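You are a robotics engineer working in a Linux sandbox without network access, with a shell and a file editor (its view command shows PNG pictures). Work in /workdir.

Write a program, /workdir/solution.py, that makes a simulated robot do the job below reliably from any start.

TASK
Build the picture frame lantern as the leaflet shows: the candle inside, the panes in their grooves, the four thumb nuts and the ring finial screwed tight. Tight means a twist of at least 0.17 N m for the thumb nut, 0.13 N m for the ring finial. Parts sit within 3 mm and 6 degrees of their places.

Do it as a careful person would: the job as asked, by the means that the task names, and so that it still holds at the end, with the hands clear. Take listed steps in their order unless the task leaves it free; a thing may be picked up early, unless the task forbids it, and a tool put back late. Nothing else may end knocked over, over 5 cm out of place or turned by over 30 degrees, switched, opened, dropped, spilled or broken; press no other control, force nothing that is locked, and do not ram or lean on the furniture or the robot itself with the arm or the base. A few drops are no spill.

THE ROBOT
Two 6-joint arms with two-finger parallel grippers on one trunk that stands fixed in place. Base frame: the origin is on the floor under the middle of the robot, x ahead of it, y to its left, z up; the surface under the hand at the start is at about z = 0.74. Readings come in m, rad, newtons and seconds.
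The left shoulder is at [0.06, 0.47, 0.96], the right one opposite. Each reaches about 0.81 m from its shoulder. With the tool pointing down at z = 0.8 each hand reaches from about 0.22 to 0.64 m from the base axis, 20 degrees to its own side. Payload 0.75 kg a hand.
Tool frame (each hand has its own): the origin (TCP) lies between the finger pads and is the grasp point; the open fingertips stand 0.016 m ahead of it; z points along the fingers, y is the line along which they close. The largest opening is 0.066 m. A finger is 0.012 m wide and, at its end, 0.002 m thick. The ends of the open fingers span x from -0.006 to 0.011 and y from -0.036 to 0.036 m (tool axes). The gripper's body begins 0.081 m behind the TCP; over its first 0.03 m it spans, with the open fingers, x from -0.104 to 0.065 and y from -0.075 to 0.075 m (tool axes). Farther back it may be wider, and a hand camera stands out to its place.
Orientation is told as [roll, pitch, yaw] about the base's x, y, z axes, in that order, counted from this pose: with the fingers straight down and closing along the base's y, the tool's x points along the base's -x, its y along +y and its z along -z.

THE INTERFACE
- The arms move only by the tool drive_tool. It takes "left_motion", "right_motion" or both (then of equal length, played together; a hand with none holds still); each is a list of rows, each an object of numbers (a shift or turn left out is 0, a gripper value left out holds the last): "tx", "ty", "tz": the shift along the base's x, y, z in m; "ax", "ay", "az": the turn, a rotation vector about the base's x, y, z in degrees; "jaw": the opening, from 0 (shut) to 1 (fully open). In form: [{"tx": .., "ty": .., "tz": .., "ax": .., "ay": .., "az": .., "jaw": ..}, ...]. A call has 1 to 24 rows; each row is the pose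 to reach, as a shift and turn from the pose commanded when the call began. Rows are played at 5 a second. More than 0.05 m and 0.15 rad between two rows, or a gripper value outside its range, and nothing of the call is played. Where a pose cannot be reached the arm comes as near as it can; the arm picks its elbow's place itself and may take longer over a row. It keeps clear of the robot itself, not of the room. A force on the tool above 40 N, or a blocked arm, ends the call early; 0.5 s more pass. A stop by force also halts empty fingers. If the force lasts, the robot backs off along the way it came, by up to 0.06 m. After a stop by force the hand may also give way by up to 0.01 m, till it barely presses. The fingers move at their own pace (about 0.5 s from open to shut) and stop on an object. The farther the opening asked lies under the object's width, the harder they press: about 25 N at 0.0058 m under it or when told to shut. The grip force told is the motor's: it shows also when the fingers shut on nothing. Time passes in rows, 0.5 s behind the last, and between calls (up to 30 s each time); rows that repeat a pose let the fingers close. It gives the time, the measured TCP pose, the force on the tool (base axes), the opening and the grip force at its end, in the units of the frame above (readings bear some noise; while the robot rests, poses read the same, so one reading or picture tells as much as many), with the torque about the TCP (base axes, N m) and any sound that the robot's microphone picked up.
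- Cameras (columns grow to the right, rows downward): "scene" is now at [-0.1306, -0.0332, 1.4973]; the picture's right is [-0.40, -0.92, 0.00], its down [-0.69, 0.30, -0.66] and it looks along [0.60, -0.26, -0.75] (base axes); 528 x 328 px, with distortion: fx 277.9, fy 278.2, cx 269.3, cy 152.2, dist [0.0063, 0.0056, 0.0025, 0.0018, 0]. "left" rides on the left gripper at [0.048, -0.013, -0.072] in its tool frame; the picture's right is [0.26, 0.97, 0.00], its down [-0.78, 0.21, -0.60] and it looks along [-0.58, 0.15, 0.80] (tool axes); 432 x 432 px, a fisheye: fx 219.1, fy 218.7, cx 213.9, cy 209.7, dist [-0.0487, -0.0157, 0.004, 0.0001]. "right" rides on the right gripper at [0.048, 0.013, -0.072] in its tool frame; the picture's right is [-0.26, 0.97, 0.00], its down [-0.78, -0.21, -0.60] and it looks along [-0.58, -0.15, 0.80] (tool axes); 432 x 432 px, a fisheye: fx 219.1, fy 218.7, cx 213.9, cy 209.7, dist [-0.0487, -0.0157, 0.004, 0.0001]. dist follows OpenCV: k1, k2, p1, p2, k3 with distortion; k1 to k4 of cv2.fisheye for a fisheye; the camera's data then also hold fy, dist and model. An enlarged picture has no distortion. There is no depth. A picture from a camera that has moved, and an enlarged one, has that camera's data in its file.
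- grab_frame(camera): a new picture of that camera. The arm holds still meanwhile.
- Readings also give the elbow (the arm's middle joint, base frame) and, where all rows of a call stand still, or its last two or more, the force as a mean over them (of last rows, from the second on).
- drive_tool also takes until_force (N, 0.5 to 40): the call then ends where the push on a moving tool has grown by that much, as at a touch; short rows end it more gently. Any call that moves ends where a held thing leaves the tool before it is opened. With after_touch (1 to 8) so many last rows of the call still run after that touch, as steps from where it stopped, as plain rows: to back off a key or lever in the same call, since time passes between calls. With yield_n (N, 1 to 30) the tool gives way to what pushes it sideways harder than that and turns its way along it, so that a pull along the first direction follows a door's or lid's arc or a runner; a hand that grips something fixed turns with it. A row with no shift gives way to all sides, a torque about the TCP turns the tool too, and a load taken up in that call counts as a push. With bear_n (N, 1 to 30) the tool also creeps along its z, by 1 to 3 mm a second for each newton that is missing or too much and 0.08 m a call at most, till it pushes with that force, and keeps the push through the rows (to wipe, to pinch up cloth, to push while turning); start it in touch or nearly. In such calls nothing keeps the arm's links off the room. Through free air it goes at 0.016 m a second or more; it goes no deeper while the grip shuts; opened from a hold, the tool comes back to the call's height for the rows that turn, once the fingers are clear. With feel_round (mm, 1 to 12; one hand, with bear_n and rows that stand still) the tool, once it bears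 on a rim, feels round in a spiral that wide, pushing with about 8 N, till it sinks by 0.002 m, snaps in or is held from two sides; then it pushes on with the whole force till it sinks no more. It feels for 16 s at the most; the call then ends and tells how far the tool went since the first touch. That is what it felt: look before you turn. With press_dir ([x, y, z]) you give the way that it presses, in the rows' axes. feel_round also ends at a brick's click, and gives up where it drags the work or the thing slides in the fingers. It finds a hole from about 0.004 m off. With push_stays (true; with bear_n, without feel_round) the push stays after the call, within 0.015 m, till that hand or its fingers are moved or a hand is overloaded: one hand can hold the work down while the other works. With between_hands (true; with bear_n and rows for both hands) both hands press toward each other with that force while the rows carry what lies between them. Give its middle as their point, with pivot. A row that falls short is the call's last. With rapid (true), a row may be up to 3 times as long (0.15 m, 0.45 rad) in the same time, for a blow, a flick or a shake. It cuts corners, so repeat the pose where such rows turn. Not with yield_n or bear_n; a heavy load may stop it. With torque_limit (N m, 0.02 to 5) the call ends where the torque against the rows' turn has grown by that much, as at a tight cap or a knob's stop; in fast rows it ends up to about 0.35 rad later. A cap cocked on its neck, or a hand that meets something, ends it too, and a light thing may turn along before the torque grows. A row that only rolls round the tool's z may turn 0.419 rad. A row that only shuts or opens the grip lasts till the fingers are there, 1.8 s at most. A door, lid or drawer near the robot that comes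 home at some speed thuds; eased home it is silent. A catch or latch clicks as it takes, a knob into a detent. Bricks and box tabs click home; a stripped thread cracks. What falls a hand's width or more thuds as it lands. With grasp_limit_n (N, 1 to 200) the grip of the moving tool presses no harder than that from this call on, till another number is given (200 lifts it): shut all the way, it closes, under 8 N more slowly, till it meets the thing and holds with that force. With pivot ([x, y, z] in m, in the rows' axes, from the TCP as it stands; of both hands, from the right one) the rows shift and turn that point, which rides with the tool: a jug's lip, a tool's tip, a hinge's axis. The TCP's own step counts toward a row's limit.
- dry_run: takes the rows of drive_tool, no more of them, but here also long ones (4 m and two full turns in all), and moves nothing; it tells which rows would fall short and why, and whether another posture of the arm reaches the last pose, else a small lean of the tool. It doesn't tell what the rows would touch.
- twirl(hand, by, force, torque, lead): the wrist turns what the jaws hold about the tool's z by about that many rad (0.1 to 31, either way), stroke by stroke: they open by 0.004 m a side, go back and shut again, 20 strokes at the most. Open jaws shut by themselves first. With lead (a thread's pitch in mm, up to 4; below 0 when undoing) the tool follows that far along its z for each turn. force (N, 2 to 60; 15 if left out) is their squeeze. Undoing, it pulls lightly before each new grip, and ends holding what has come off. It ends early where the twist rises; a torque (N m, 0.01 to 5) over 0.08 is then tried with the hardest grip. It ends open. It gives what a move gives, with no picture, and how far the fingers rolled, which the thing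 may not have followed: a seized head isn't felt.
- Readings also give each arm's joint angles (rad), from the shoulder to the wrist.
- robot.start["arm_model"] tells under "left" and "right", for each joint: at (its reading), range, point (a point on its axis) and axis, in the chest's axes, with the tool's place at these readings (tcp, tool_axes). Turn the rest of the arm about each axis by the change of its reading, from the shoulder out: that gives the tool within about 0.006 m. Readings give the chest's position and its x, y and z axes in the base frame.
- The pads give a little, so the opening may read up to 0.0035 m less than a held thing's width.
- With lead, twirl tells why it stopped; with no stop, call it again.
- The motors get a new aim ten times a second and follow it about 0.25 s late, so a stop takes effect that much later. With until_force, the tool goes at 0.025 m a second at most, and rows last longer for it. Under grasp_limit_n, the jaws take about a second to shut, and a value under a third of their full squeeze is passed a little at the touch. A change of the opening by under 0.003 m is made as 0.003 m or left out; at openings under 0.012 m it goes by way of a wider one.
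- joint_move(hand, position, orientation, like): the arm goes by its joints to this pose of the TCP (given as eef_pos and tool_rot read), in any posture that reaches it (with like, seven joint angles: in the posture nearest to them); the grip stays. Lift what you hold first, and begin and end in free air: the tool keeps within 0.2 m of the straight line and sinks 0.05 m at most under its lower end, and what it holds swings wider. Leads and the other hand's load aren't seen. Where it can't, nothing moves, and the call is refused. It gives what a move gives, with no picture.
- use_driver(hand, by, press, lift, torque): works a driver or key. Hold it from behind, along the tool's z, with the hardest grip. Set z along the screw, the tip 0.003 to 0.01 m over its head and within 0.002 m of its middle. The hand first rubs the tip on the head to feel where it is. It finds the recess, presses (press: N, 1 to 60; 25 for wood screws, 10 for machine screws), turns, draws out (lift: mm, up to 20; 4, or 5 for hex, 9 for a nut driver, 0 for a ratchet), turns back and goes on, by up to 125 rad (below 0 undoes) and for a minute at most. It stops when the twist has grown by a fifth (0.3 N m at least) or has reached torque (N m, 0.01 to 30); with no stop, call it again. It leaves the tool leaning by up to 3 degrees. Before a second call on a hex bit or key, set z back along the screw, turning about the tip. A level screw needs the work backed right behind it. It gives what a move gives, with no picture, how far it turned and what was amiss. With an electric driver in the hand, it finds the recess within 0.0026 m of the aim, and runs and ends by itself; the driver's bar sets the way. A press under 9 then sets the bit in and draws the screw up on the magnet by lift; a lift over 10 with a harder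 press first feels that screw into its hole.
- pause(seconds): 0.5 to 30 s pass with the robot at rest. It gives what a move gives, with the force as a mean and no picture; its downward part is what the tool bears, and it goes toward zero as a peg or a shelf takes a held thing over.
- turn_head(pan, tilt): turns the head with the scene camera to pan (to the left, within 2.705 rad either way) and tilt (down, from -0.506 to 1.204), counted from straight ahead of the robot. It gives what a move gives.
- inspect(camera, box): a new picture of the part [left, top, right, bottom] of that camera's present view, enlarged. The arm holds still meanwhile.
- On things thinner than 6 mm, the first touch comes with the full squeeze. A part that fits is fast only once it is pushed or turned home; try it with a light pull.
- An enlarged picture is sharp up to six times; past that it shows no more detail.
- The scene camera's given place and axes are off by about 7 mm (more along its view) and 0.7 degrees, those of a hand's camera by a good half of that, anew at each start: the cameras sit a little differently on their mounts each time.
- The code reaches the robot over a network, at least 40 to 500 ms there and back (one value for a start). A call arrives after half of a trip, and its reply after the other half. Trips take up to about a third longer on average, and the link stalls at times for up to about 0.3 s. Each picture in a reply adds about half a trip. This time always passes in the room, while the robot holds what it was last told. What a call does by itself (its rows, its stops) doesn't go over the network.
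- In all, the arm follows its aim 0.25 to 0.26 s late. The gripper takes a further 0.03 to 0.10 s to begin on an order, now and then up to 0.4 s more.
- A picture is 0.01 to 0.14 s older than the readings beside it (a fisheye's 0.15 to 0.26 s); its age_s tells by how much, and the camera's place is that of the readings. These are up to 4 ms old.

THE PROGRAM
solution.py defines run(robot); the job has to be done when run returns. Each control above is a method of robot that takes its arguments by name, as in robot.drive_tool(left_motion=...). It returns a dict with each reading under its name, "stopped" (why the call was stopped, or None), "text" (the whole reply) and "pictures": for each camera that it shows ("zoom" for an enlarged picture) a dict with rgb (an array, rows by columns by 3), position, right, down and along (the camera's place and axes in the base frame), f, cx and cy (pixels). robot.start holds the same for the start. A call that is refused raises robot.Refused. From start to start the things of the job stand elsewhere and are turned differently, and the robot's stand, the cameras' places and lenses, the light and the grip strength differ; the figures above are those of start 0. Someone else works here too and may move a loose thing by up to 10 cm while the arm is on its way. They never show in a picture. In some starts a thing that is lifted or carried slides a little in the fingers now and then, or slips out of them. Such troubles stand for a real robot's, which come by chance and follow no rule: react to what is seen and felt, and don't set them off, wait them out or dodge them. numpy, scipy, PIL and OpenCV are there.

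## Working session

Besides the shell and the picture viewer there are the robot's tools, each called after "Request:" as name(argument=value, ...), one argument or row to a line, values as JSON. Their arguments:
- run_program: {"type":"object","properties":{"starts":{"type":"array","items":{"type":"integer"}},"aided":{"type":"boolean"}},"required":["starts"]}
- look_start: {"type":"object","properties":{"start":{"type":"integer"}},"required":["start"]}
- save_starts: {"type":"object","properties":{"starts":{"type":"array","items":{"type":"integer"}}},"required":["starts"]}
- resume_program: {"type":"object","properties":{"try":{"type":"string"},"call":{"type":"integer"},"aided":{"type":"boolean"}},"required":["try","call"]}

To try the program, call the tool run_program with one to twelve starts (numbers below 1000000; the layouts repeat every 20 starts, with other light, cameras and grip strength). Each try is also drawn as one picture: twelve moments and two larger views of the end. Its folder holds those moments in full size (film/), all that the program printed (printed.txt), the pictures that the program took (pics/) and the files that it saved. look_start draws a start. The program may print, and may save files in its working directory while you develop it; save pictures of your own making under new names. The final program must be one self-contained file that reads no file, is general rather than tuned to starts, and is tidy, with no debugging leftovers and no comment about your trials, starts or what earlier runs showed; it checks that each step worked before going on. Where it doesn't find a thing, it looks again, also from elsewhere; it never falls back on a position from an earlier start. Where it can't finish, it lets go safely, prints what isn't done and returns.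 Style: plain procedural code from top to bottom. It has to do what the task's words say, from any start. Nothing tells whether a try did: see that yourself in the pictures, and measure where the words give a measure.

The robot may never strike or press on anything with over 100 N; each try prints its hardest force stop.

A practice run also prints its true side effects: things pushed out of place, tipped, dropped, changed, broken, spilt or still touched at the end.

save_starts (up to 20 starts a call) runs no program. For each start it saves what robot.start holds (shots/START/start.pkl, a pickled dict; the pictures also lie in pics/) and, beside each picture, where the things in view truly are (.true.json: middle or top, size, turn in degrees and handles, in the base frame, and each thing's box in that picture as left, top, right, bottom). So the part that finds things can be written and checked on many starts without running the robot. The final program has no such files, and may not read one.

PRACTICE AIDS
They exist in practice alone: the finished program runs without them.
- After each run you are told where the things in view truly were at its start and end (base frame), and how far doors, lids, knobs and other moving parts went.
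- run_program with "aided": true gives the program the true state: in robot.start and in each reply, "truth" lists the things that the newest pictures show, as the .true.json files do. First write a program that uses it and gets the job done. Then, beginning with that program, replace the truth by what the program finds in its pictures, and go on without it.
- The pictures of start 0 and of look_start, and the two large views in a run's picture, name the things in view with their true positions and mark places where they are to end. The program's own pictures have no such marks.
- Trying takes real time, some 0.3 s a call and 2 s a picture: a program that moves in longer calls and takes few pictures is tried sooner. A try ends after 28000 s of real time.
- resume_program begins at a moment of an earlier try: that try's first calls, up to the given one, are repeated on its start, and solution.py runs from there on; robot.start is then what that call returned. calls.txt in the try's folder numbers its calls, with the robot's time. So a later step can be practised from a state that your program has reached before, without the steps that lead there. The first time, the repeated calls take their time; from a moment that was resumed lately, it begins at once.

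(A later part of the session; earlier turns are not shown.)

```bash
cd /workdir; cat src/60_hand*
```

```text
# ---------------------------------------------------------------- moving a hand

HOVER = 3.5 * MM  # the gap at which a part is lined up over its place
DROP = 10 * MM  # the length of a short descent
BERTH = 0.07  # how far from its middle a part is carried round the closed lantern
FIRM_GRIP, HARDEST_GRIP = 15, 200
RUN_UP = np.array([5, 8, 8, -10, 8, 10]) * 1e-3


def way_up(arm, tool, spacing=0.015):
    """The tool poses from tool up to where the hand and what it holds pass over everything."""
    low = apply(tool, 0.016 * Z)[2]
    if arm.held is not None:
        low = min(low, lowest(arm.held.kind.form, tool @ inverse(arm.grip)))
    return column(arm, tool, clear_height(arm.held) - low, spacing)


def joint_path(arm, poses, joints):
    """The joint readings for tool poses, onward from joints. The tool rolls aside where the wrist is at its limit."""
    path = [joints]
    for pose in poses:
        options = (solve_joints(arm, pose @ spin(aside), path[-1]) for aside in (0, 0.3, -0.3, 0.6, -0.6))
        path.append(next((joints for joints in options if joints is not None), None))
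        if path[-1] is None:
            raise Trouble("a pose is out of reach")
    return path[1:]


def rise(arm):
    poses = way_up(arm, tool_pose(arm))
    if poses[-1][2, 3] - poses[0][2, 3] > 4 * MM:
        move(arm, joint_path(arm, poses[1:], arm.joints))


def travel(arm, goal, jaw=None):
    """Goes up, over everything, and down to goal."""
    rise(arm)
    joints = reach(arm, goal)
    if joints is None:
        raise Trouble("a pose is out of reach")
    move(arm, joint_path(arm, way_up(arm, goal), joints)[::-1], jaw)


def safe_height(arm, tool):
    """How low the tool can safely carry its part at the place and in the turn of a pose."""
    height, ceiling = S.grid[2, 3], way_up(arm, shift(z=S.grid[2, 3] - tool[2, 3]) @ tool)[-1][2, 3]
    for _ in range(3):
        pose = drawn_in(arm, shift(z=height - tool[2, 3]) @ tool)
        shapes = hand_shapes(pose, arm.opening, 0.012) + [(arm.held.kind.bulk, pose @ inverse(arm.grip), 0.012)]
        room = min(clearance(apply(place, skin(form)), form, margin).min() for form, place, margin in shapes)
        height = min(height + max(0.016 - room, 0), ceiling)
    return height


def carry(arm, goal):
    """Takes the held part to goal, no higher than need be and round the lantern's open top, in case it falls."""
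    start, end, centre = tool_pose(arm), reach(arm, goal), the(BASE).pose[:2, 3]
    if end is None:
        raise Trouble("a pose is out of reach")
    line = np.linspace(start[:2, 3], goal[:2, 3], 200) - centre
    berth = min(BERTH * the(CROWN).built, *norm(line[[0, -1]]))
    line = centre + unit(line) * np.maximum(norm(line), berth)[:, None]
    length = np.r_[0, np.cumsum(norm(np.diff(line, axis=0)))]
    count = int(max(length[-1] / 0.015, abs(end - arm.joints).max() / 0.12)) + 2
    stations = np.array([tool_pose(arm, joints) for joints in np.linspace(arm.joints, end, count)])
    for axis in (0, 1):
        stations[:, axis, 3] = np.interp(np.linspace(0, length[-1], count), length, line[:, axis])
    chart(known(arm.held))
    heights = np.array([safe_height(arm, tool) for tool in stations])
    heights[[0, -1]] = np.maximum(heights[[0, -1]], [start[2, 3], goal[2, 3]])
    apart = abs(np.subtract.outer(*[np.linspace(0, length[-1], count)] * 2))
    heights = (heights - 2.5 * (apart - 0.016).clip(0)).max(1)
    stations[:, 2, 3] = np.minimum(np.maximum.accumulate(heights), np.maximum.accumulate(heights[::-1])[::-1])
    poses = (column(arm, start, stations[0, 2, 3] - start[2, 3])[1:] + [drawn_in(arm, tool) for tool in stations[1:-1]]
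             + column(arm, goal, stations[-1, 2, 3] - goal[2, 3])[::-1])
    note("carry", arm.held.kind.name, np.array([lowest(arm.held.kind.form, pose @ inverse(arm.grip)) - S.grid[2, 3] for pose in stations[::2]]) * 1000)
    move(arm, joint_path(arm, poses, arm.joints))
    check_hold(arm)


def withdraw(arm):
    rise(arm)
    park(arm)


def swoop(arm, goal, height):
    """Comes down on goal from a height above it, and gives the side from which each joint arrived.

    Small steps make the joints stick and jump. A brisk descent, with a run-up also for the joints that
    it hardly turns, lands in the same place each time.
    """
    poses = column(arm, goal, height, 5.5 * MM, SLANT * (arm.held is None))
    path = np.array(joint_path(arm, poses[::-1], arm.joints))
    total = path[-1] - path[0]
    ways = np.where(abs(total) < 0.25 * abs(RUN_UP) * height / DROP, np.sign(RUN_UP), np.sign(total))
    run_up = ways * np.maximum(abs(RUN_UP) - ways * total * min(DROP / height, 1), 0)
    path[:2] -= np.outer([1, 0.5], run_up)
    back = path[0] - arm.joints
    top = np.where(abs(back) < 1e-3, arm.aim, aim_for(arm, path[0], np.sign(back)))
    count = int(max(norm(gap(tool_pose(arm, top), tool_pose(arm, arm.aim)) / [0.015, 0.015, 0.015, 0.1, 0.1, 0.1]), 1))
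    aims = [*np.linspace(arm.aim, top, count + 1)[1:], top, *(aim_for(arm, joints, ways) for joints in path)]
    for first in range(0, len(aims), 23):
        if not drive(arm, aims[first:first + 23] + aims[first:first + 23][-1:]):
            raise Trouble(f"the {arm.name} arm was stopped on its way")
    return ways


def settle(arm, goal, tip, within, level, height=DROP):
    """Comes down on goal until a point in the tool's frame lands there, within so much sideways and level in height."""
    for attempt in range(4):
        learn_sag(arm, swoop(arm, goal, DROP if attempt else height))
        miss, ease = gap(goal @ shift(*tip), tool_pose(arm) @ shift(*tip)), 1 + attempt / 4
        note("settle", attempt, miss * 1000, arm.sag * 1000)
        if norm(miss[:2]) < within * ease and abs(miss[2]) < level * ease and norm(miss[3:]) < 0.02 * ease:
            return


def set_jaw(arm, opening, **options):
    drive(arm, [arm.aim] * 3, opening, **options)


def unload(arm):
    """Lets the arm stop pushing on what it touches."""
    drive(arm, [aim_for(arm, arm.joints)])


# ---------------------------------------------------------------- measuring parts

def sights(arm, parts, scene=True):
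    """Close pictures of parts, from the arm's camera and the scene camera, with what hides them."""
    points = np.concatenate([apply(part.pose, part.kind.form.corners) for part in parts])
    points = np.r_[points + 5 * MM, points - 5 * MM]
    views = [(close_up(arm, points), in_the_way(parts, arm))]
    return views + [(close_up(None, points), in_the_way(parts))] if scene else views


def refit(part, views, doubt, about=None):
    doubt = doubt * [1, 1, 1, 1, 1, 1 if part.kind.period else 1e-3]
    fit = fit_shape(views, part.kind.form, part.pose, doubt, about)
    note("fit", part.kind.name, fit.shares, gap(fit.pose, part.pose) * 1000)
    shot(part.kind.name, views, part.kind.form, fit.pose)
    return fit


def check_hold(arm):
    """Makes sure that the hand still holds its part."""
    if not -4.5 * MM < arm.opening - arm.width < 2.5 * MM or arm.opening < 0.7 * MM:
        lose_hold(arm)


def fit_in_hand(views, form, pose, pads):
    """Fits a held shape, which may have slid down between the pads and swung about them."""
    fit = fit_shape(views, form, pose, np.r_[0.4 * MM, 0.2 * MM, 0.3 * MM, np.array([0.4, 0.8, 0.4]) * DEG], pads)
    doubt, down = np.r_[2.5 * MM, 0.4 * MM, 3.3 * MM, np.array([1, 4, 1]) * DEG], unit(pads[2, :3] * [-1, 0, -1])
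    slides = [pads @ shift(*down * slide * MM) @ spin(swing * DEG, Y) @ inverse(pads)
              for slide in np.arange(0, min(25, 1500 * form.radius), 8) for swing in (0, -10, 10)]
    slid = max((fit_shape(views, form, slide @ pose, doubt, pads) for slide in slides),
               key=lambda slid: slid.share * min(slid.count / max(fit.count, 30), 1))
    return slid if slid.share * min(slid.count / max(fit.count, 30), 1) > fit.share + 0.04 and fit.count else fit


def measure_grip(arm):
    """Measures how the part sits in the hand."""
    check_hold(arm)
    look(arm)
    part, tool = arm.held, tool_pose(arm)
    for _ in range(3):
        before = part.pose = tool @ inverse(arm.grip)
        views = sights(arm, [part])
        fit = fit_in_hand(views, part.kind.form, before, tool @ shift(z=BITE))
        note("in hand", part.kind.name, fit.shares, fit.count, gap(fit.pose, before) * 1000)
        shot(part.kind.name, views, part.kind.form, fit.pose)
        if fit.count > 30 and fit.share < 0.25:
            raise Trouble(f"the {part.kind.name} sits askew in the hand")
        part.pose, arm.grip = fit.pose, inverse(fit.pose) @ tool
        if norm(gap(fit.pose, before)[:3]) < 4 * MM:
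            return


# ---------------------------------------------------------------- taking and putting

def is_level(part):
    return tilt(part.pose) < 2.5 * DEG


def locate(arm, part):
    """Measures a loose part from close by. From afar, a part that stands higher looks like one that stands farther."""
    views, fits, guess, level = sights(arm, [part]), [], part.pose, is_level(part)
    sight = part.pose[:3, 3] - S.scene.pose[:3, 3]
    doubt = spread(2.5, 1.0 if len(part.heights) > 1 else 0.3, 0.6, 3) if level else spread(1.5, 1.5, 1.5, 1.5)
    doubt[3] = 2.5 * DEG if part.kind is PANE else doubt[3]
    for height in part.heights if level else [guess[2, 3]]:
        part.pose = shift(*sight * (height - guess[2, 3]) / sight[2]) @ guess
        fits.append(refit(part, views, doubt, part.pose))
    fit = max(fits, key=lambda fit: fit.shares[0])
    if fit.shares[0] < 0.25 or fit.shares.max() < 0.35:
        part.lost = True
        raise Trouble(f"the {part.kind.name} is not where it was")
    part.pose = upright(fit.pose) if level else fit.pose


def scoop_up(arm, way, lying):
    """Lifts the edge of a pane on one finger, about its far edge, until the pane is in line with the fingers."""
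    tool = tool_pose(arm)
    pads, swing = apply(tool, BITE * Z), gap(tool @ inverse(way.grip), lying)[3:]
    corners = apply(lying, PANE.bulk.corners)
    hinge = corners[np.argsort(norm(corners - pads))[-4:]].mean(0)
    poses = [moved(tool, (turn(swing * share) - np.eye(3)) @ (pads - hinge)) for share in (0.25, 0.5, 0.75, 1)]
    move(arm, joint_path(arm, [drawn_in(arm, pose) for pose in poses], arm.joints), pace=0.3)


def take_askew(arm, part, way):
    """Takes a part that is not in line with the fingers, and lifts it until it can swing in line."""
    lying = part.pose
    if part.kind is PANE:
        scoop_up(arm, way, lying)
    set_jaw(arm, 0, grasp_limit_n=HARDEST_GRIP)
    note("askew", part.kind.name, arm.opening * 1000, arm.squeeze, arm.force)
    sunk = lowest(part.kind.bulk, lying) - lowest(part.kind.bulk, tool_pose(arm) @ inverse(way.grip))
    follow(arm, joint_path(arm, column(arm, tool_pose(arm), max(sunk, 0) + 0.01)[1:], arm.joints), pace=0.4)


def pick(part, way):
    arm, form, pads = way.arm, part.kind.form, BITE * Z
    part.pose = upright(way.source) if is_level(part) else way.source
    above = max(highest(form, part.pose) - apply(part.pose @ way.tool, pads)[2], 0) + 0.02
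    travel(arm, column(arm, part.pose @ way.tool, above, slanting=SLANT)[-1], way.opening)
    view = look(arm)
    if view.seen is not None:
        learn_from(arm, view.seen)
    locate(arm, part)
    goal, standing, level = part.pose @ way.tool, part.pose, is_level(part)
    top = column(arm, goal, above, slanting=SLANT)[-1]
    if norm(gap(top @ shift(*pads), tool_pose(arm) @ shift(*pads))[:3]) > 3 * MM:
        move(arm, straight(arm, top))
    leeway = np.clip(0.12 * (apply(goal, pads)[2] - lowest(form, standing)), 0.9 * MM, 2 * MM)
    settle(arm, goal, pads, MM, leeway, above)
    if way.swings:
        take_askew(arm, part, way)
    set_jaw(arm, 0, grasp_limit_n=HARDEST_GRIP)
    arm.held, arm.grip, arm.width, arm.release = part, way.grip, way.width, way.release
    part.pose = tool_pose(arm) @ inverse(arm.grip)
    note("closed", part.kind.name, arm.opening * 1000, arm.squeeze)
    check_hold(arm)
    if level and not way.swings:
        look(arm)
        across = tool_pose(arm)[:3, 1] * [1, 1, 0]  # the closing fingers may have pushed the part this way
        part.pose = moved(standing, across * (gap(tool_pose(arm) @ inverse(way.grip), standing)[:3] @ across))
        part.pose = refit(part, sights(arm, [part], False), spread(1, 0.15, 0.6, 2)).pose
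        arm.grip = inverse(part.pose) @ tool_pose(arm)
        note("grip", gap(inverse(arm.grip), inverse(way.grip)) * 1000)


def height_over(arm, target):
    return (tool_pose(arm) @ inverse(arm.grip))[2, 3] - target[2, 3]


def wiggle(arm, radius):
    """Circles a little while the held part leans lightly on a rim, so that it finds its way in."""
    pose, angles = shift(z=-5 * MM) @ tool_pose(arm), np.arange(20) * np.pi / 4
    poses = [spin(angle)[:3, 0] * radius * (0.5 + 0.033 * angle) for angle in angles] + [np.zeros(3)] * 2
    aims = [solve_joints(arm, shift(*aside) @ pose, arm.joints) for aside in poses]
    drive(arm, [aim_for(arm, joints) for joints in [arm.joints, *aims] if joints is not None])
    note("wiggle", radius * 1000, arm.force)


def lower(arm, target):
    """Lowers the held part into its place and presses on it; tells whether the hand got there."""
    wiggled = False
    while height_over(arm, target) > 1.2 * MM:
        height = height_over(arm, target)
        goal = max(height - 0.035, 0.01) if height > 0.018 else -3 * MM
        follow(arm, straight(arm, shift(z=goal) @ target @ arm.grip), pace=0.4)
        note("lower", goal * 1000, gap(tool_pose(arm) @ inverse(arm.grip), target) * 1000, arm.force)
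        check_hold(arm)
        if height_over(arm, target) > goal + 6 * MM:
            if wiggled:
                return False
            wiggle(arm, 4 * MM)
            wiggled = True
        elif goal < 0:
            break
    return True


def let_go(arm):
    unload(arm)
    arm.held = None
    set_jaw(arm, max(arm.release, arm.opening))
```

```bash
cd /workdir; cat src/70_job*; cat src/80_run*
```

```text
# ---------------------------------------------------------------- the lantern

def place(part_kind, x, y, z, entry, within, yaw=0, on=BASE, twist=0):
    """A part's place on the base or the roof. It starts to enter at the height entry, and has to be lined up within."""
    return SimpleNamespace(kind=part_kind, on=on, pose=shift(x * MM, y * MM, z * MM) @ spin(yaw * DEG),
                           entry=(entry - z) * MM, within=within * MM, twist=twist)


LEAFLET = [
    place(CUP, 0, 0, 12, 18, 0.5),
    place(RING, 0, 0, 18, 38, 0.9),
    place(CANDLE, 0, 0, 16, 38, 0.8),
    *[place(POST, x, y, 12, 145, 0.8) for x, y in RODS[[2, 1, 3, 0]]],
    *[place(PANE, x, y, 18, 128, 0.4, 90 if x else 0) for x, y in ((50, 0), (0, 50), (0, -50), (-50, 0))],
    place(CROWN, 0, 0, 128, 145, 0.6),
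    *[place(NUT, x, y, 136, 145, 0.5, twist=0.17) for x, y in RODS[[2, 1, 3, 0]]],
    place(ROOF, 0, 0, 129, 136, 0.5),
    place(HOOD, 0, 0, 49, 70, 0.7, on=ROOF),
    place(FINIAL, 0, 0, 61, 70, 0.5, on=ROOF, twist=0.13),
]


def the(part_kind):
    return next(part for part in S.parts if part.kind is part_kind)


def built():
    return [part for part in S.parts if part.built]


def carry_along(parts, pose):
    """Notes that the first of the parts is at pose, and the others have gone with it."""
    change = pose @ inverse(parts[0].pose)
    for part in parts:
        part.pose = change @ part.pose


def measure_seat(arm, support):
    """Measures anew where the lantern stands, or the roof on it, or a holder."""
    moved = built() if support.kind is BASE else [support] + [part for part in built() if part.kind is HOOD]
    parts = [part for part in moved if part.kind in (support.kind, POST, CROWN)]
    views, form, before = sights(arm, parts), joined(parts), support.pose
    doubt = spread(1.5, 0.5, 0.3, 1.5) if support.kind is ROOF else spread(1.5, 0.05, 0.02, 1.5)
    fit = fit_shape(views, form, before, doubt)
    if fit.share < 0.5:
        fit = max(fit, fit_shape(views, form, before, doubt * [4, 4, 1, 1, 1, 3]), key=lambda fit: fit.share)
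    note("seat", fit.shares, gap(fit.pose, before) * 1000)
    shot("seat", views, form, fit.pose)
    if fit.share < 0.35:
        raise Trouble(f"the {support.kind.name} is not where it was")
    carry_along(moved, fit.pose)


def shortfall(arm):
    """The shift of the lantern that brings its farthest rod into easy reach."""
    wrists = apply(the(BASE).pose, np.insert(RODS * MM, 2, 0.375, 1)) - apply(stand(arm), arm.pivots[1])
    wrist = wrists[norm(wrists).argmax()]
    return -unit(wrist * [1, 1, 0]) * max(norm(wrist[:2]) - np.sqrt(0.581 ** 2 - wrist[2] ** 2), 0)


def rod_hold(goal):
    """The arm and the grip on a leading rod's top with which the lantern can be drawn to goal."""
    base, ways = the(BASE), []
    for arm, at, yaw, lean in product(S.arms, RODS * MM, np.arange(0, 360, 45) * DEG, np.array([0, 20, 35]) * DEG):
        grip = shift(*at, 143 * MM) @ spin(yaw) @ spin(lean, Y) @ shift(z=BITE) @ FINGERS_DOWN
        leading = unit(base.pose[:3, :2] @ at) @ unit(goal[:3, 3] - base.pose[:3, 3])
        ways.append((strain(arm, np.array([base.pose, goal]) @ grip, 0.02).max() - 15 * leading, arm, grip))
    cost, arm, grip = min(ways, key=lambda way: way[0])
    if cost == np.inf:
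        raise Trouble("the base is out of reach")
    return arm, grip


def draw_lantern_near():
    """Draws the lantern over the mat, if the building arm could not reach all its nuts."""
    base, needed = the(BASE), shortfall(S.builder)
    if norm(needed) < 8 * MM or the(CROWN).built:
        return
    chart(known(*built()))
    angles = np.array([0, 25, -25, 45, -45]) * DEG
    goals = np.array([moved(base.pose, turn(angle * Z) @ needed / np.cos(angle)) for angle in angles])
    goals = goals[~collides([(BASE.form, moved(goals, 6 * MM * Z), 5 * MM)])]
    if not len(goals):
        return
    goal = goals[0]
    arm, grip = rod_hold(goal)
    travel(arm, shift(z=0.02) @ base.pose @ grip, 0.03)
    look(arm)
    measure_seat(arm, base)
    settle(arm, base.pose @ grip, BITE * Z, 1.2 * MM, 1.2 * MM, 0.02)
    set_jaw(arm, 0, grasp_limit_n=HARDEST_GRIP)
    grip = inverse(base.pose) @ tool_pose(arm)
    note("slide", arm.name, needed * 1000, grip[:3, 3] * 1000, arm.opening * 1000)
    follow(arm, straight(arm, shift(z=7 * MM) @ base.pose @ grip), pace=0.3)
    follow(arm, straight(arm, shift(z=7 * MM) @ goal @ grip), pace=0.25)
    note("slid", gap(tool_pose(arm), goal @ grip) * 1000, arm.force, arm.opening * 1000)
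    follow(arm, straight(arm, shift(z=(goal @ grip)[2, 3] - tool_pose(arm)[2, 3]) @ tool_pose(arm)), pace=0.3)
    unload(arm)
    arrived = upright(tool_pose(arm) @ inverse(grip))
    carry_along(built(), shift(z=base.pose[2, 3] - arrived[2, 3]) @ arrived)
    set_jaw(arm, 0.03)
    rise(arm)
    measure_seat(arm, base)
    if arm is not S.builder:
        park(arm)


# ---------------------------------------------------------------- putting a part in

def enter(arm, step, target, rehearse):
    """Lines the held part up and dips it into the mouth of its place; tells whether it went in."""
    if rehearse:
        form = arm.held.kind.form
        foot = apply(inverse(target @ arm.grip), [*apply(target, form.middle)[:2], lowest(form, target)])
        settle(arm, shift(z=step.entry + HOVER) @ target @ arm.grip, foot, 2 * step.within, 2 * MM)
    goal = step.entry - 4.5 * MM if step.twist else step.entry - 6 * MM if step.entry > 0.01 else -2 * MM
    swoop(arm, shift(z=goal) @ target @ arm.grip, step.entry + HOVER + DROP - goal)
    note("dip", gap(tool_pose(arm) @ inverse(arm.grip), shift(z=step.entry) @ target) * 1000, arm.force)
    return height_over(arm, target) < step.entry - (1.5 * MM if step.twist else 3 * MM)


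def insert(arm, step, target):
    """Brings the held part into its place, or onto the start of its thread; gives that place as last measured."""
    part, chance, offset = arm.held, np.random.default_rng(0), inverse(step.support.pose) @ target
    carry(arm, column(arm, target @ arm.grip, step.entry + 0.025)[-1])
    for attempt in range(6):
        measure_grip(arm)
        measure_seat(arm, step.support)
        target = step.support.pose @ offset
        aside = shift(*chance.normal(size=2) * min(attempt, 2) * 0.35 * MM)
        if enter(arm, step, aside @ target, True) or enter(arm, step, inverse(aside) @ target, False):
            if step.twist:
                return target
            if lower(arm, target):
                measure_grip(arm)
                note("PLACED", part.kind.name, gap(part.pose, target) * 1000)
                if height_over(arm, target) < 3 * MM:
                    return target
        clear = column(arm, tool_pose(arm), step.entry + 8 * MM - height_over(arm, target))
        move(arm, joint_path(arm, clear[1:], arm.joints), pace=0.6)
    raise Trouble(f"the {part.kind.name} does not go in")


# ---------------------------------------------------------------- screwing

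ROLL = np.eye(6)[5]
WOUND, UNWOUND = 2.9, -2.6  # how far the wrist is rolled either way
SNUG = 0.11  # a twist above this shows that a screwed part has come down on its seat


def roll(arm, angle, rate=0.4, **options):
    """Rolls the wrist by angle, at rate a row; tells whether it got all the way."""
    count = int(np.ceil(abs(angle) / rate))
    done = drive(arm, [arm.aim + ROLL * angle * (number + 1) / count for number in range(count)], **options)
    note("roll", round(angle, 2), done, arm.joints[5], arm.torque, arm.force, arm.opening * 1000, arm.squeeze, apply(tool_pose(arm), BITE * Z) * 1000)
    return done


def loosen_hand(arm, target):
    """Opens the hand round the screwed part, rolls the wrist back and measures the part; gives its height."""
    part, period, arm.held = arm.held, arm.held.kind.period, None
    drive(arm, [np.r_[arm.anchor[:5], arm.joints[5]]] * 3, 2 * part.kind.form.half[0] + 0.014)
    back = (arm.joints[5] - UNWOUND) // period * period if period else arm.joints[5] - UNWOUND
    if back > 0.1:
        roll(arm, -back)
        arm.drags.append(-arm.torque[2])
    part.pose = upright(part.pose)
    views = sights(arm, [part], False)
    fit = refit(part, views, spread(1.5, 1.5, 0.3, 12))
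    fit = fit if fit.share > 0.45 else refit(part, views, spread(4, 2, 0.3, 25))
    if fit.share < 0.3:
        raise Trouble(f"the {part.kind.name} is off its thread")
    part.pose = upright(fit.pose)
    note("HEIGHT", gap(part.pose, target) * 1000)
    return part.pose[2, 3] - target[2, 3]


def take_anew(arm, part, target, squeeze, press=0.0):
    """Grips the screwed part again. The hand leans toward its place, so that the lantern does not wander."""
    yaw = heading(tool_pose(arm) @ FINGERS_DOWN)
    yaw += wrap(heading(part.pose) - yaw, part.kind.period) if part.kind.period else 0
    goal = shift(*apply(part.pose, part.kind.holds[0].pose[:3, 3])) @ spin(yaw) @ shift(z=BITE + MM) @ FINGERS_DOWN
    miss = gap(goal, tool_pose(arm))
    if norm(miss[:2]) > 1.2 * MM or abs(miss[2]) > 2 * MM or norm(miss[3:5]) > 0.05:
        settle(arm, goal, BITE * Z, 1.0 * MM, 2 * MM)
    homeward = np.clip(gap(target, part.pose)[:2] / 2, -MM, MM)
    arm.anchor = aim_for(arm, joint_path(arm, [shift(*homeward, -MM - press) @ goal], arm.joints)[0])
    drive(arm, [arm.anchor] * 3, 0, grasp_limit_n=squeeze)
    arm.held, arm.grip, arm.width = part, inverse(part.pose) @ tool_pose(arm), part.kind.holds[0].width
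    arm.release = arm.width + SPARE
    note("anew", homeward * 1000, gap(tool_pose(arm), goal)[:3] * 1000, inverse(arm.grip)[:3, 3] * 1000, arm.opening * 1000, apply(tool_pose(arm), BITE * Z) * 1000)


def twist_reached(step):
    """The twist that was surely reached: a single reading has to be a good deal higher than two."""
    second, first = sorted(step.twists)[-2:]
    return max(second, 0.77 * first)


def tighten(arm, step):
    """Turns on, noting each twist. Once the part is snug it turns only a little, as slipping fingers lose it."""
    drag, narrowest, nudges = np.median(arm.drags), arm.opening - 0.6 * MM, 0
    stride = 0.22 if step.kind is FINIAL else 0.5
    while (arm.joints[5] < WOUND - 0.2 and twist_reached(step) < 1.35 * step.twist
           and nudges < 4 and arm.opening > narrowest):
        snug = twist_reached(step) > SNUG
        nudges += snug
        roll(arm, 0.08 if snug or step.twists[-1] > 0.09 else min(stride, WOUND - arm.joints[5]), stride / 4)
        step.twists.append(arm.torque[2] - drag)
    note("TWIST", drag, np.sort(step.twists)[-5:], nudges, np.array(step.twists[-5:]))
    if nudges == 4 and max(step.twists[-4:]) < 0.08:
        step.twists = [0, 0]


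def screw(arm, step, target):
    """Runs the held part down its thread with a moderate grip, then tightens it as far as the hardest grip can."""
    part, heights, pulls = arm.held, [step.entry] * 3, 0
    arm.anchor = aim_for(arm, joint_path(arm, [shift(z=-3 * MM) @ tool_pose(arm)], arm.joints)[0])
    drive(arm, [arm.anchor] * 3, 0, grasp_limit_n=FIRM_GRIP)
    if leaning(tool_pose(arm)) < 3 * DEG and height_over(arm, target) > 3 * MM:
        roll(arm, WOUND - arm.joints[5], torque_limit=0.2)
    for _ in range(30):
        heights.append(loosen_hand(arm, target))
        if heights[-1] > 2 * MM:
            step.twists = [0, 0]
        if twist_reached(step) > step.twist * (1.15 if pulls < 2 else 1) or pulls == 5:
            return
        stalled = heights[-1] > heights[-3] - 0.3 * MM
        if heights[-1] > 2.5 * MM and heights[-1] > heights[-4] - 0.4 * MM:
            raise Trouble(f"the {part.kind.name} does not run down its thread")
        snug = twist_reached(step) > SNUG
        if snug or min(heights[-2:]) < 1.5 * MM or stalled and heights[-1] < 2.5 * MM:
            take_anew(arm, part, part.pose if snug else target, HARDEST_GRIP)
            tighten(arm, step)
            pulls = pulls + snug if twist_reached(step) > SNUG else 0
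        else:
            take_anew(arm, part, target, FIRM_GRIP, 2 * MM * stalled)
            roll(arm, WOUND - arm.joints[5], torque_limit=0.2)
    raise Trouble(f"the {part.kind.name} does not get tight")


# ---------------------------------------------------------------- fetching a part

def leave(arm, target, holder):
    """Leaves the held part on the mat or in a holder."""
    part = arm.held
    if holder is None:
        carry(arm, shift(z=0.02) @ target @ arm.grip)
        with suppress(Trouble):
            measure_grip(arm)
        swoop(arm, shift(z=-2 * MM) @ target @ arm.grip, 0.022)
        lower(arm, target)
        target = shift(z=target[2, 3] - part.pose[2, 3]) @ part.pose
    else:
        step = place(PANE, 0, 0, 0, 20, 0.4)
        step.support = holder
        target = insert(arm, step, target)
    let_go(arm)
    form = part.kind.form
    part.pose = target
    if tilt(target) < 45 * DEG:
        part.pose = resting(form, np.r_[apply(target, form.middle)[:2], S.grid[2, 3]], spin(heading(target)))
    part.heights = [part.pose[2, 3]]
    withdraw(arm)


def overlook():
    """Takes a picture of the whole mat, with the hands out of the way."""
    for arm in S.arms:
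        withdraw(arm)
    S.overview = panorama()


def take_stock(step):
    """Finds out where everything is."""
    overlook()
    check_places(S.overview)
    for part in [part for part in S.parts if part.lost]:
        hunt(part, step.support.pose @ step.pose)


def next_move(part, step, askew, *gone):
    """The move that takes a part into its place, or else to a rest on its way there, once others are gone; or None."""
    chart(known(part, *gone))
    straight_up = step.entry + 0.012 if norm(gap(part.pose, step.support.pose @ step.pose)[:2]) < 0.01 else 0.03
    takes = takings(part, part.pose, askew, straight_up)
    way = route(part, step, takes, [], 0)
    if way is not None or not takes:
        return way
    if not gone:
        overlook()
    stops = lay_bys(part, *gone)
    return next(filter(None, (route(part, step, takes, stops, hops) for hops in (1, 2, 3))), None)


def move_aside(part, spots, berth):
    """Puts a part down somewhere farther than berth from some spots; tells whether it could."""
    chart(known(part))
    takes = takings(part, part.pose, False, 0.03)
    for rest, arm in product(sum(lay_bys(part), []), S.arms):
        ways = [way for way in takes if way.arm is arm]
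        if ways and tilt(rest.pose) < DEG and norm(spots - rest.pose[:3, 3]).min() > berth:
            way = best_move(part, ways, *access(arm, part, rest.puts, ways, rest.entry), rest)
            if way is not None:
                note("ASIDE", part.kind.name, arm.name, way.cost, way.target[:3, 3] * 1000)
                pick(part, way)
                leave(arm, way.target, rest.holder)
                return True
    return False


def make_room(part, step):
    """Moves the loose part aside that keeps a part from being fetched, if there is one."""
    loose = [other for other in known(part) if other.kind in KINDS and not other.built]
    for other in sorted(loose, key=lambda other: norm(other.pose[:3, 3] - part.pose[:3, 3]))[:4]:
        way = next_move(part, step, False, other)
        if way is not None:
            spots = np.array([apply(pose, part.kind.form.middle) for pose in (part.pose, way.target)])
            if move_aside(other, spots, part.kind.form.radius + other.kind.form.radius + 0.025):
                return


def fetch(part, step):
    """Gets a part into the building hand, by way of other places if need be; gives the pose that it is to have."""
    for _ in range(6):
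        way = next_move(part, step, False)
        if way is None:
            take_stock(step)
            make_room(part, step)
            way = next_move(part, step, False) or next_move(part, step, True)
        if way is None:
            break
        note("RELAY" if way.rest else "PLAN", part.kind.name, way.arm.name, way.cost, "askew" * way.swings, way.place.pose[:3, 3] * 1000, way.target[:3, 3], "yaw", heading(way.source @ way.tool @ FINGERS_DOWN) / DEG, heading(way.target @ way.grip @ FINGERS_DOWN) / DEG, "lean", leaning(way.source @ way.tool) / DEG, leaning(way.target @ way.grip) / DEG, "tilt", tilt(way.source) / DEG, tilt(way.target) / DEG, "open", way.opening * 1000)
        pick(part, way)
        if way.rest is None:
            return way.target
        leave(way.arm, way.target, way.rest.holder)
    raise Trouble(f"the {part.kind.name} cannot be reached")


# ---------------------------------------------------------------- the job

def is_seated(pose, step):
    """Whether a step's part is in its place or, if it is screwed, on its thread."""
    miss = inverse(step.support.pose @ step.pose) @ pose
    askew = abs(wrap(heading(miss), step.kind.period)) if step.kind in (POST, PANE, CROWN, ROOF) else 0
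    highest_seat = step.entry - MM if step.twist else 1.8 * MM
    return norm(miss[:2, 3]) < 2.7 * MM and -2 * MM < miss[2, 3] < highest_seat and max(tilt(miss), askew) < 4 * DEG


def check_seat(arm, step, target):
    """Makes sure that a part that was let go is in its place."""
    part = step.part
    part.pose = target
    views = sights(arm, [part])
    fit = refit(part, views, spread(0.7, 1.5, 0.7, 2))
    if fit.share < 0.45 or not is_seated(fit.pose, step):
        offset = inverse(step.support.pose) @ target
        measure_seat(arm, step.support)
        part.pose = step.support.pose @ offset
        fit = refit(part, views, spread(1.5, 1.5, 0.7, 3))
    note("SEATED", part.kind.name, fit.share, gap(fit.pose, target) * 1000)
    if fit.share < 0.25 or not is_seated(fit.pose, step):
        raise Trouble(f"the {part.kind.name} is not seated")


def install(step):
    """Does a step of the leaflet, from whatever state it is in."""
    arm, step.support = S.builder, the(step.on)
    if step.support.lost:
        raise Trouble(f"the {step.on.name} is not in sight")
    draw_lantern_near()
    if step.part is None:
        step.part = min((part for part in S.parts if part.kind is step.kind and not part.built),
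                        key=lambda part: norm(part.pose[:3, 3] - the(BASE).pose[:3, 3]) + part.lost)
    part, target = step.part, step.support.pose @ step.pose
    if part.lost:
        raise Trouble(f"the {part.kind.name} is not in sight")
    if not is_seated(part.pose, step):
        target = fetch(part, step)
        if step.twist:
            target = target @ spin(reach(arm, target @ arm.grip)[5] - UNWOUND)
        checkpoint("fetched")
        target = insert(arm, step, target)
        if not step.twist:
            let_go(arm)
            check_seat(arm, step, target)
    elif step.twist:
        travel(arm, shift(*apply(part.pose, 0.06 * Z)) @ FINGERS_DOWN, 2 * part.kind.form.half[0] + 0.014)
        look(arm)
        take_anew(arm, part, target, FIRM_GRIP)
    if step.twist:
        checkpoint("screw")
        screw(arm, step, target)
        rise(arm)
        measure_seat(arm, step.support)
        seat = step.support.pose @ step.pose
        part.pose = seat @ spin(heading(inverse(seat) @ part.pose))
        take_over(arm)
    part.built = True
    rise(arm)


def set_up(robot):
    S.robot, S.balance, S.misprint, S.parts, S.hunts = robot, {}, np.zeros((2, 200)), [], 0
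    S.arms = [make_arm(name, robot.start) for name in ("left", "right")]
    for step in LEAFLET:
        step.part, step.support, step.twists = None, None, [0, 0]
    for arm in S.arms:
        take_over(arm)
        park(arm)
    survey(find_mat())
    for arm in S.arms:
        calibrate_arm(arm)
        park(arm)
    S.builder = min(S.arms, key=lambda arm: norm(arm.pivots[1] - the(BASE).pose[:3, 3]))


def free_hand(arm, step):
    """Empties a hand and takes it out of the way."""
    take_over(arm)
    if arm.held is None or is_seated(arm.held.pose, step):
        let_go(arm)
        return withdraw(arm)
    part, S.overview = arm.held, panorama()
    chart(known(part))
    holding = SimpleNamespace(grip=arm.grip, width=arm.width, release=arm.release)
    for rest in sorted(sum(lay_bys(part), []), key=lambda rest: tilt(rest.pose) > DEG):
        costs, targets = access(arm, part, moved(rest.puts, 3 * MM * Z), [holding], rest.entry)
        if costs[0] < np.inf:
            return leave(arm, moved(targets[0], -3 * MM * Z), rest.holder)
    raise Trouble(f"there is no room for the {part.kind.name}")


def recover(step):
    """Frees the hands and finds out where everything is."""
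    for arm in S.arms:
        free_hand(arm, step)
    if step.part is not None:
        step.part.lost = True
    take_stock(step)


def run(robot):
    done, troubles = 0, (Trouble, ValueError, robot.Refused)
    try:
        set_up(robot)
        for step in LEAFLET:
            for attempt in range(7):
                try:
                    if attempt:
                        recover(step)
                    install(step)
                    break
                except troubles as trouble:
                    print("Trying again:", trouble)
                    note("TROUBLE", trouble)
            else:
                raise Trouble(f"the {step.kind.name} could not be put in its place")
            done += 1
            checkpoint(f"step{done}")
        print("The lantern is built.")
        for step in LEAFLET:
            if twist_reached(step) < step.twist:
                print(f"A {step.kind.name} may not be tight: the fingers slipped at {twist_reached(step):.2f} N m.")
    except troubles as trouble:
        print(f"Stopped, as {trouble}. Not done:", ", ".join(step.kind.name for step in LEAFLET[done:]))
    for arm in S.arms:
        try:
            free_hand(arm, LEAFLET[min(done, len(LEAFLET) - 1)])
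        except troubles as trouble:
            print(f"The {arm.name} hand is not clear:", trouble)
```

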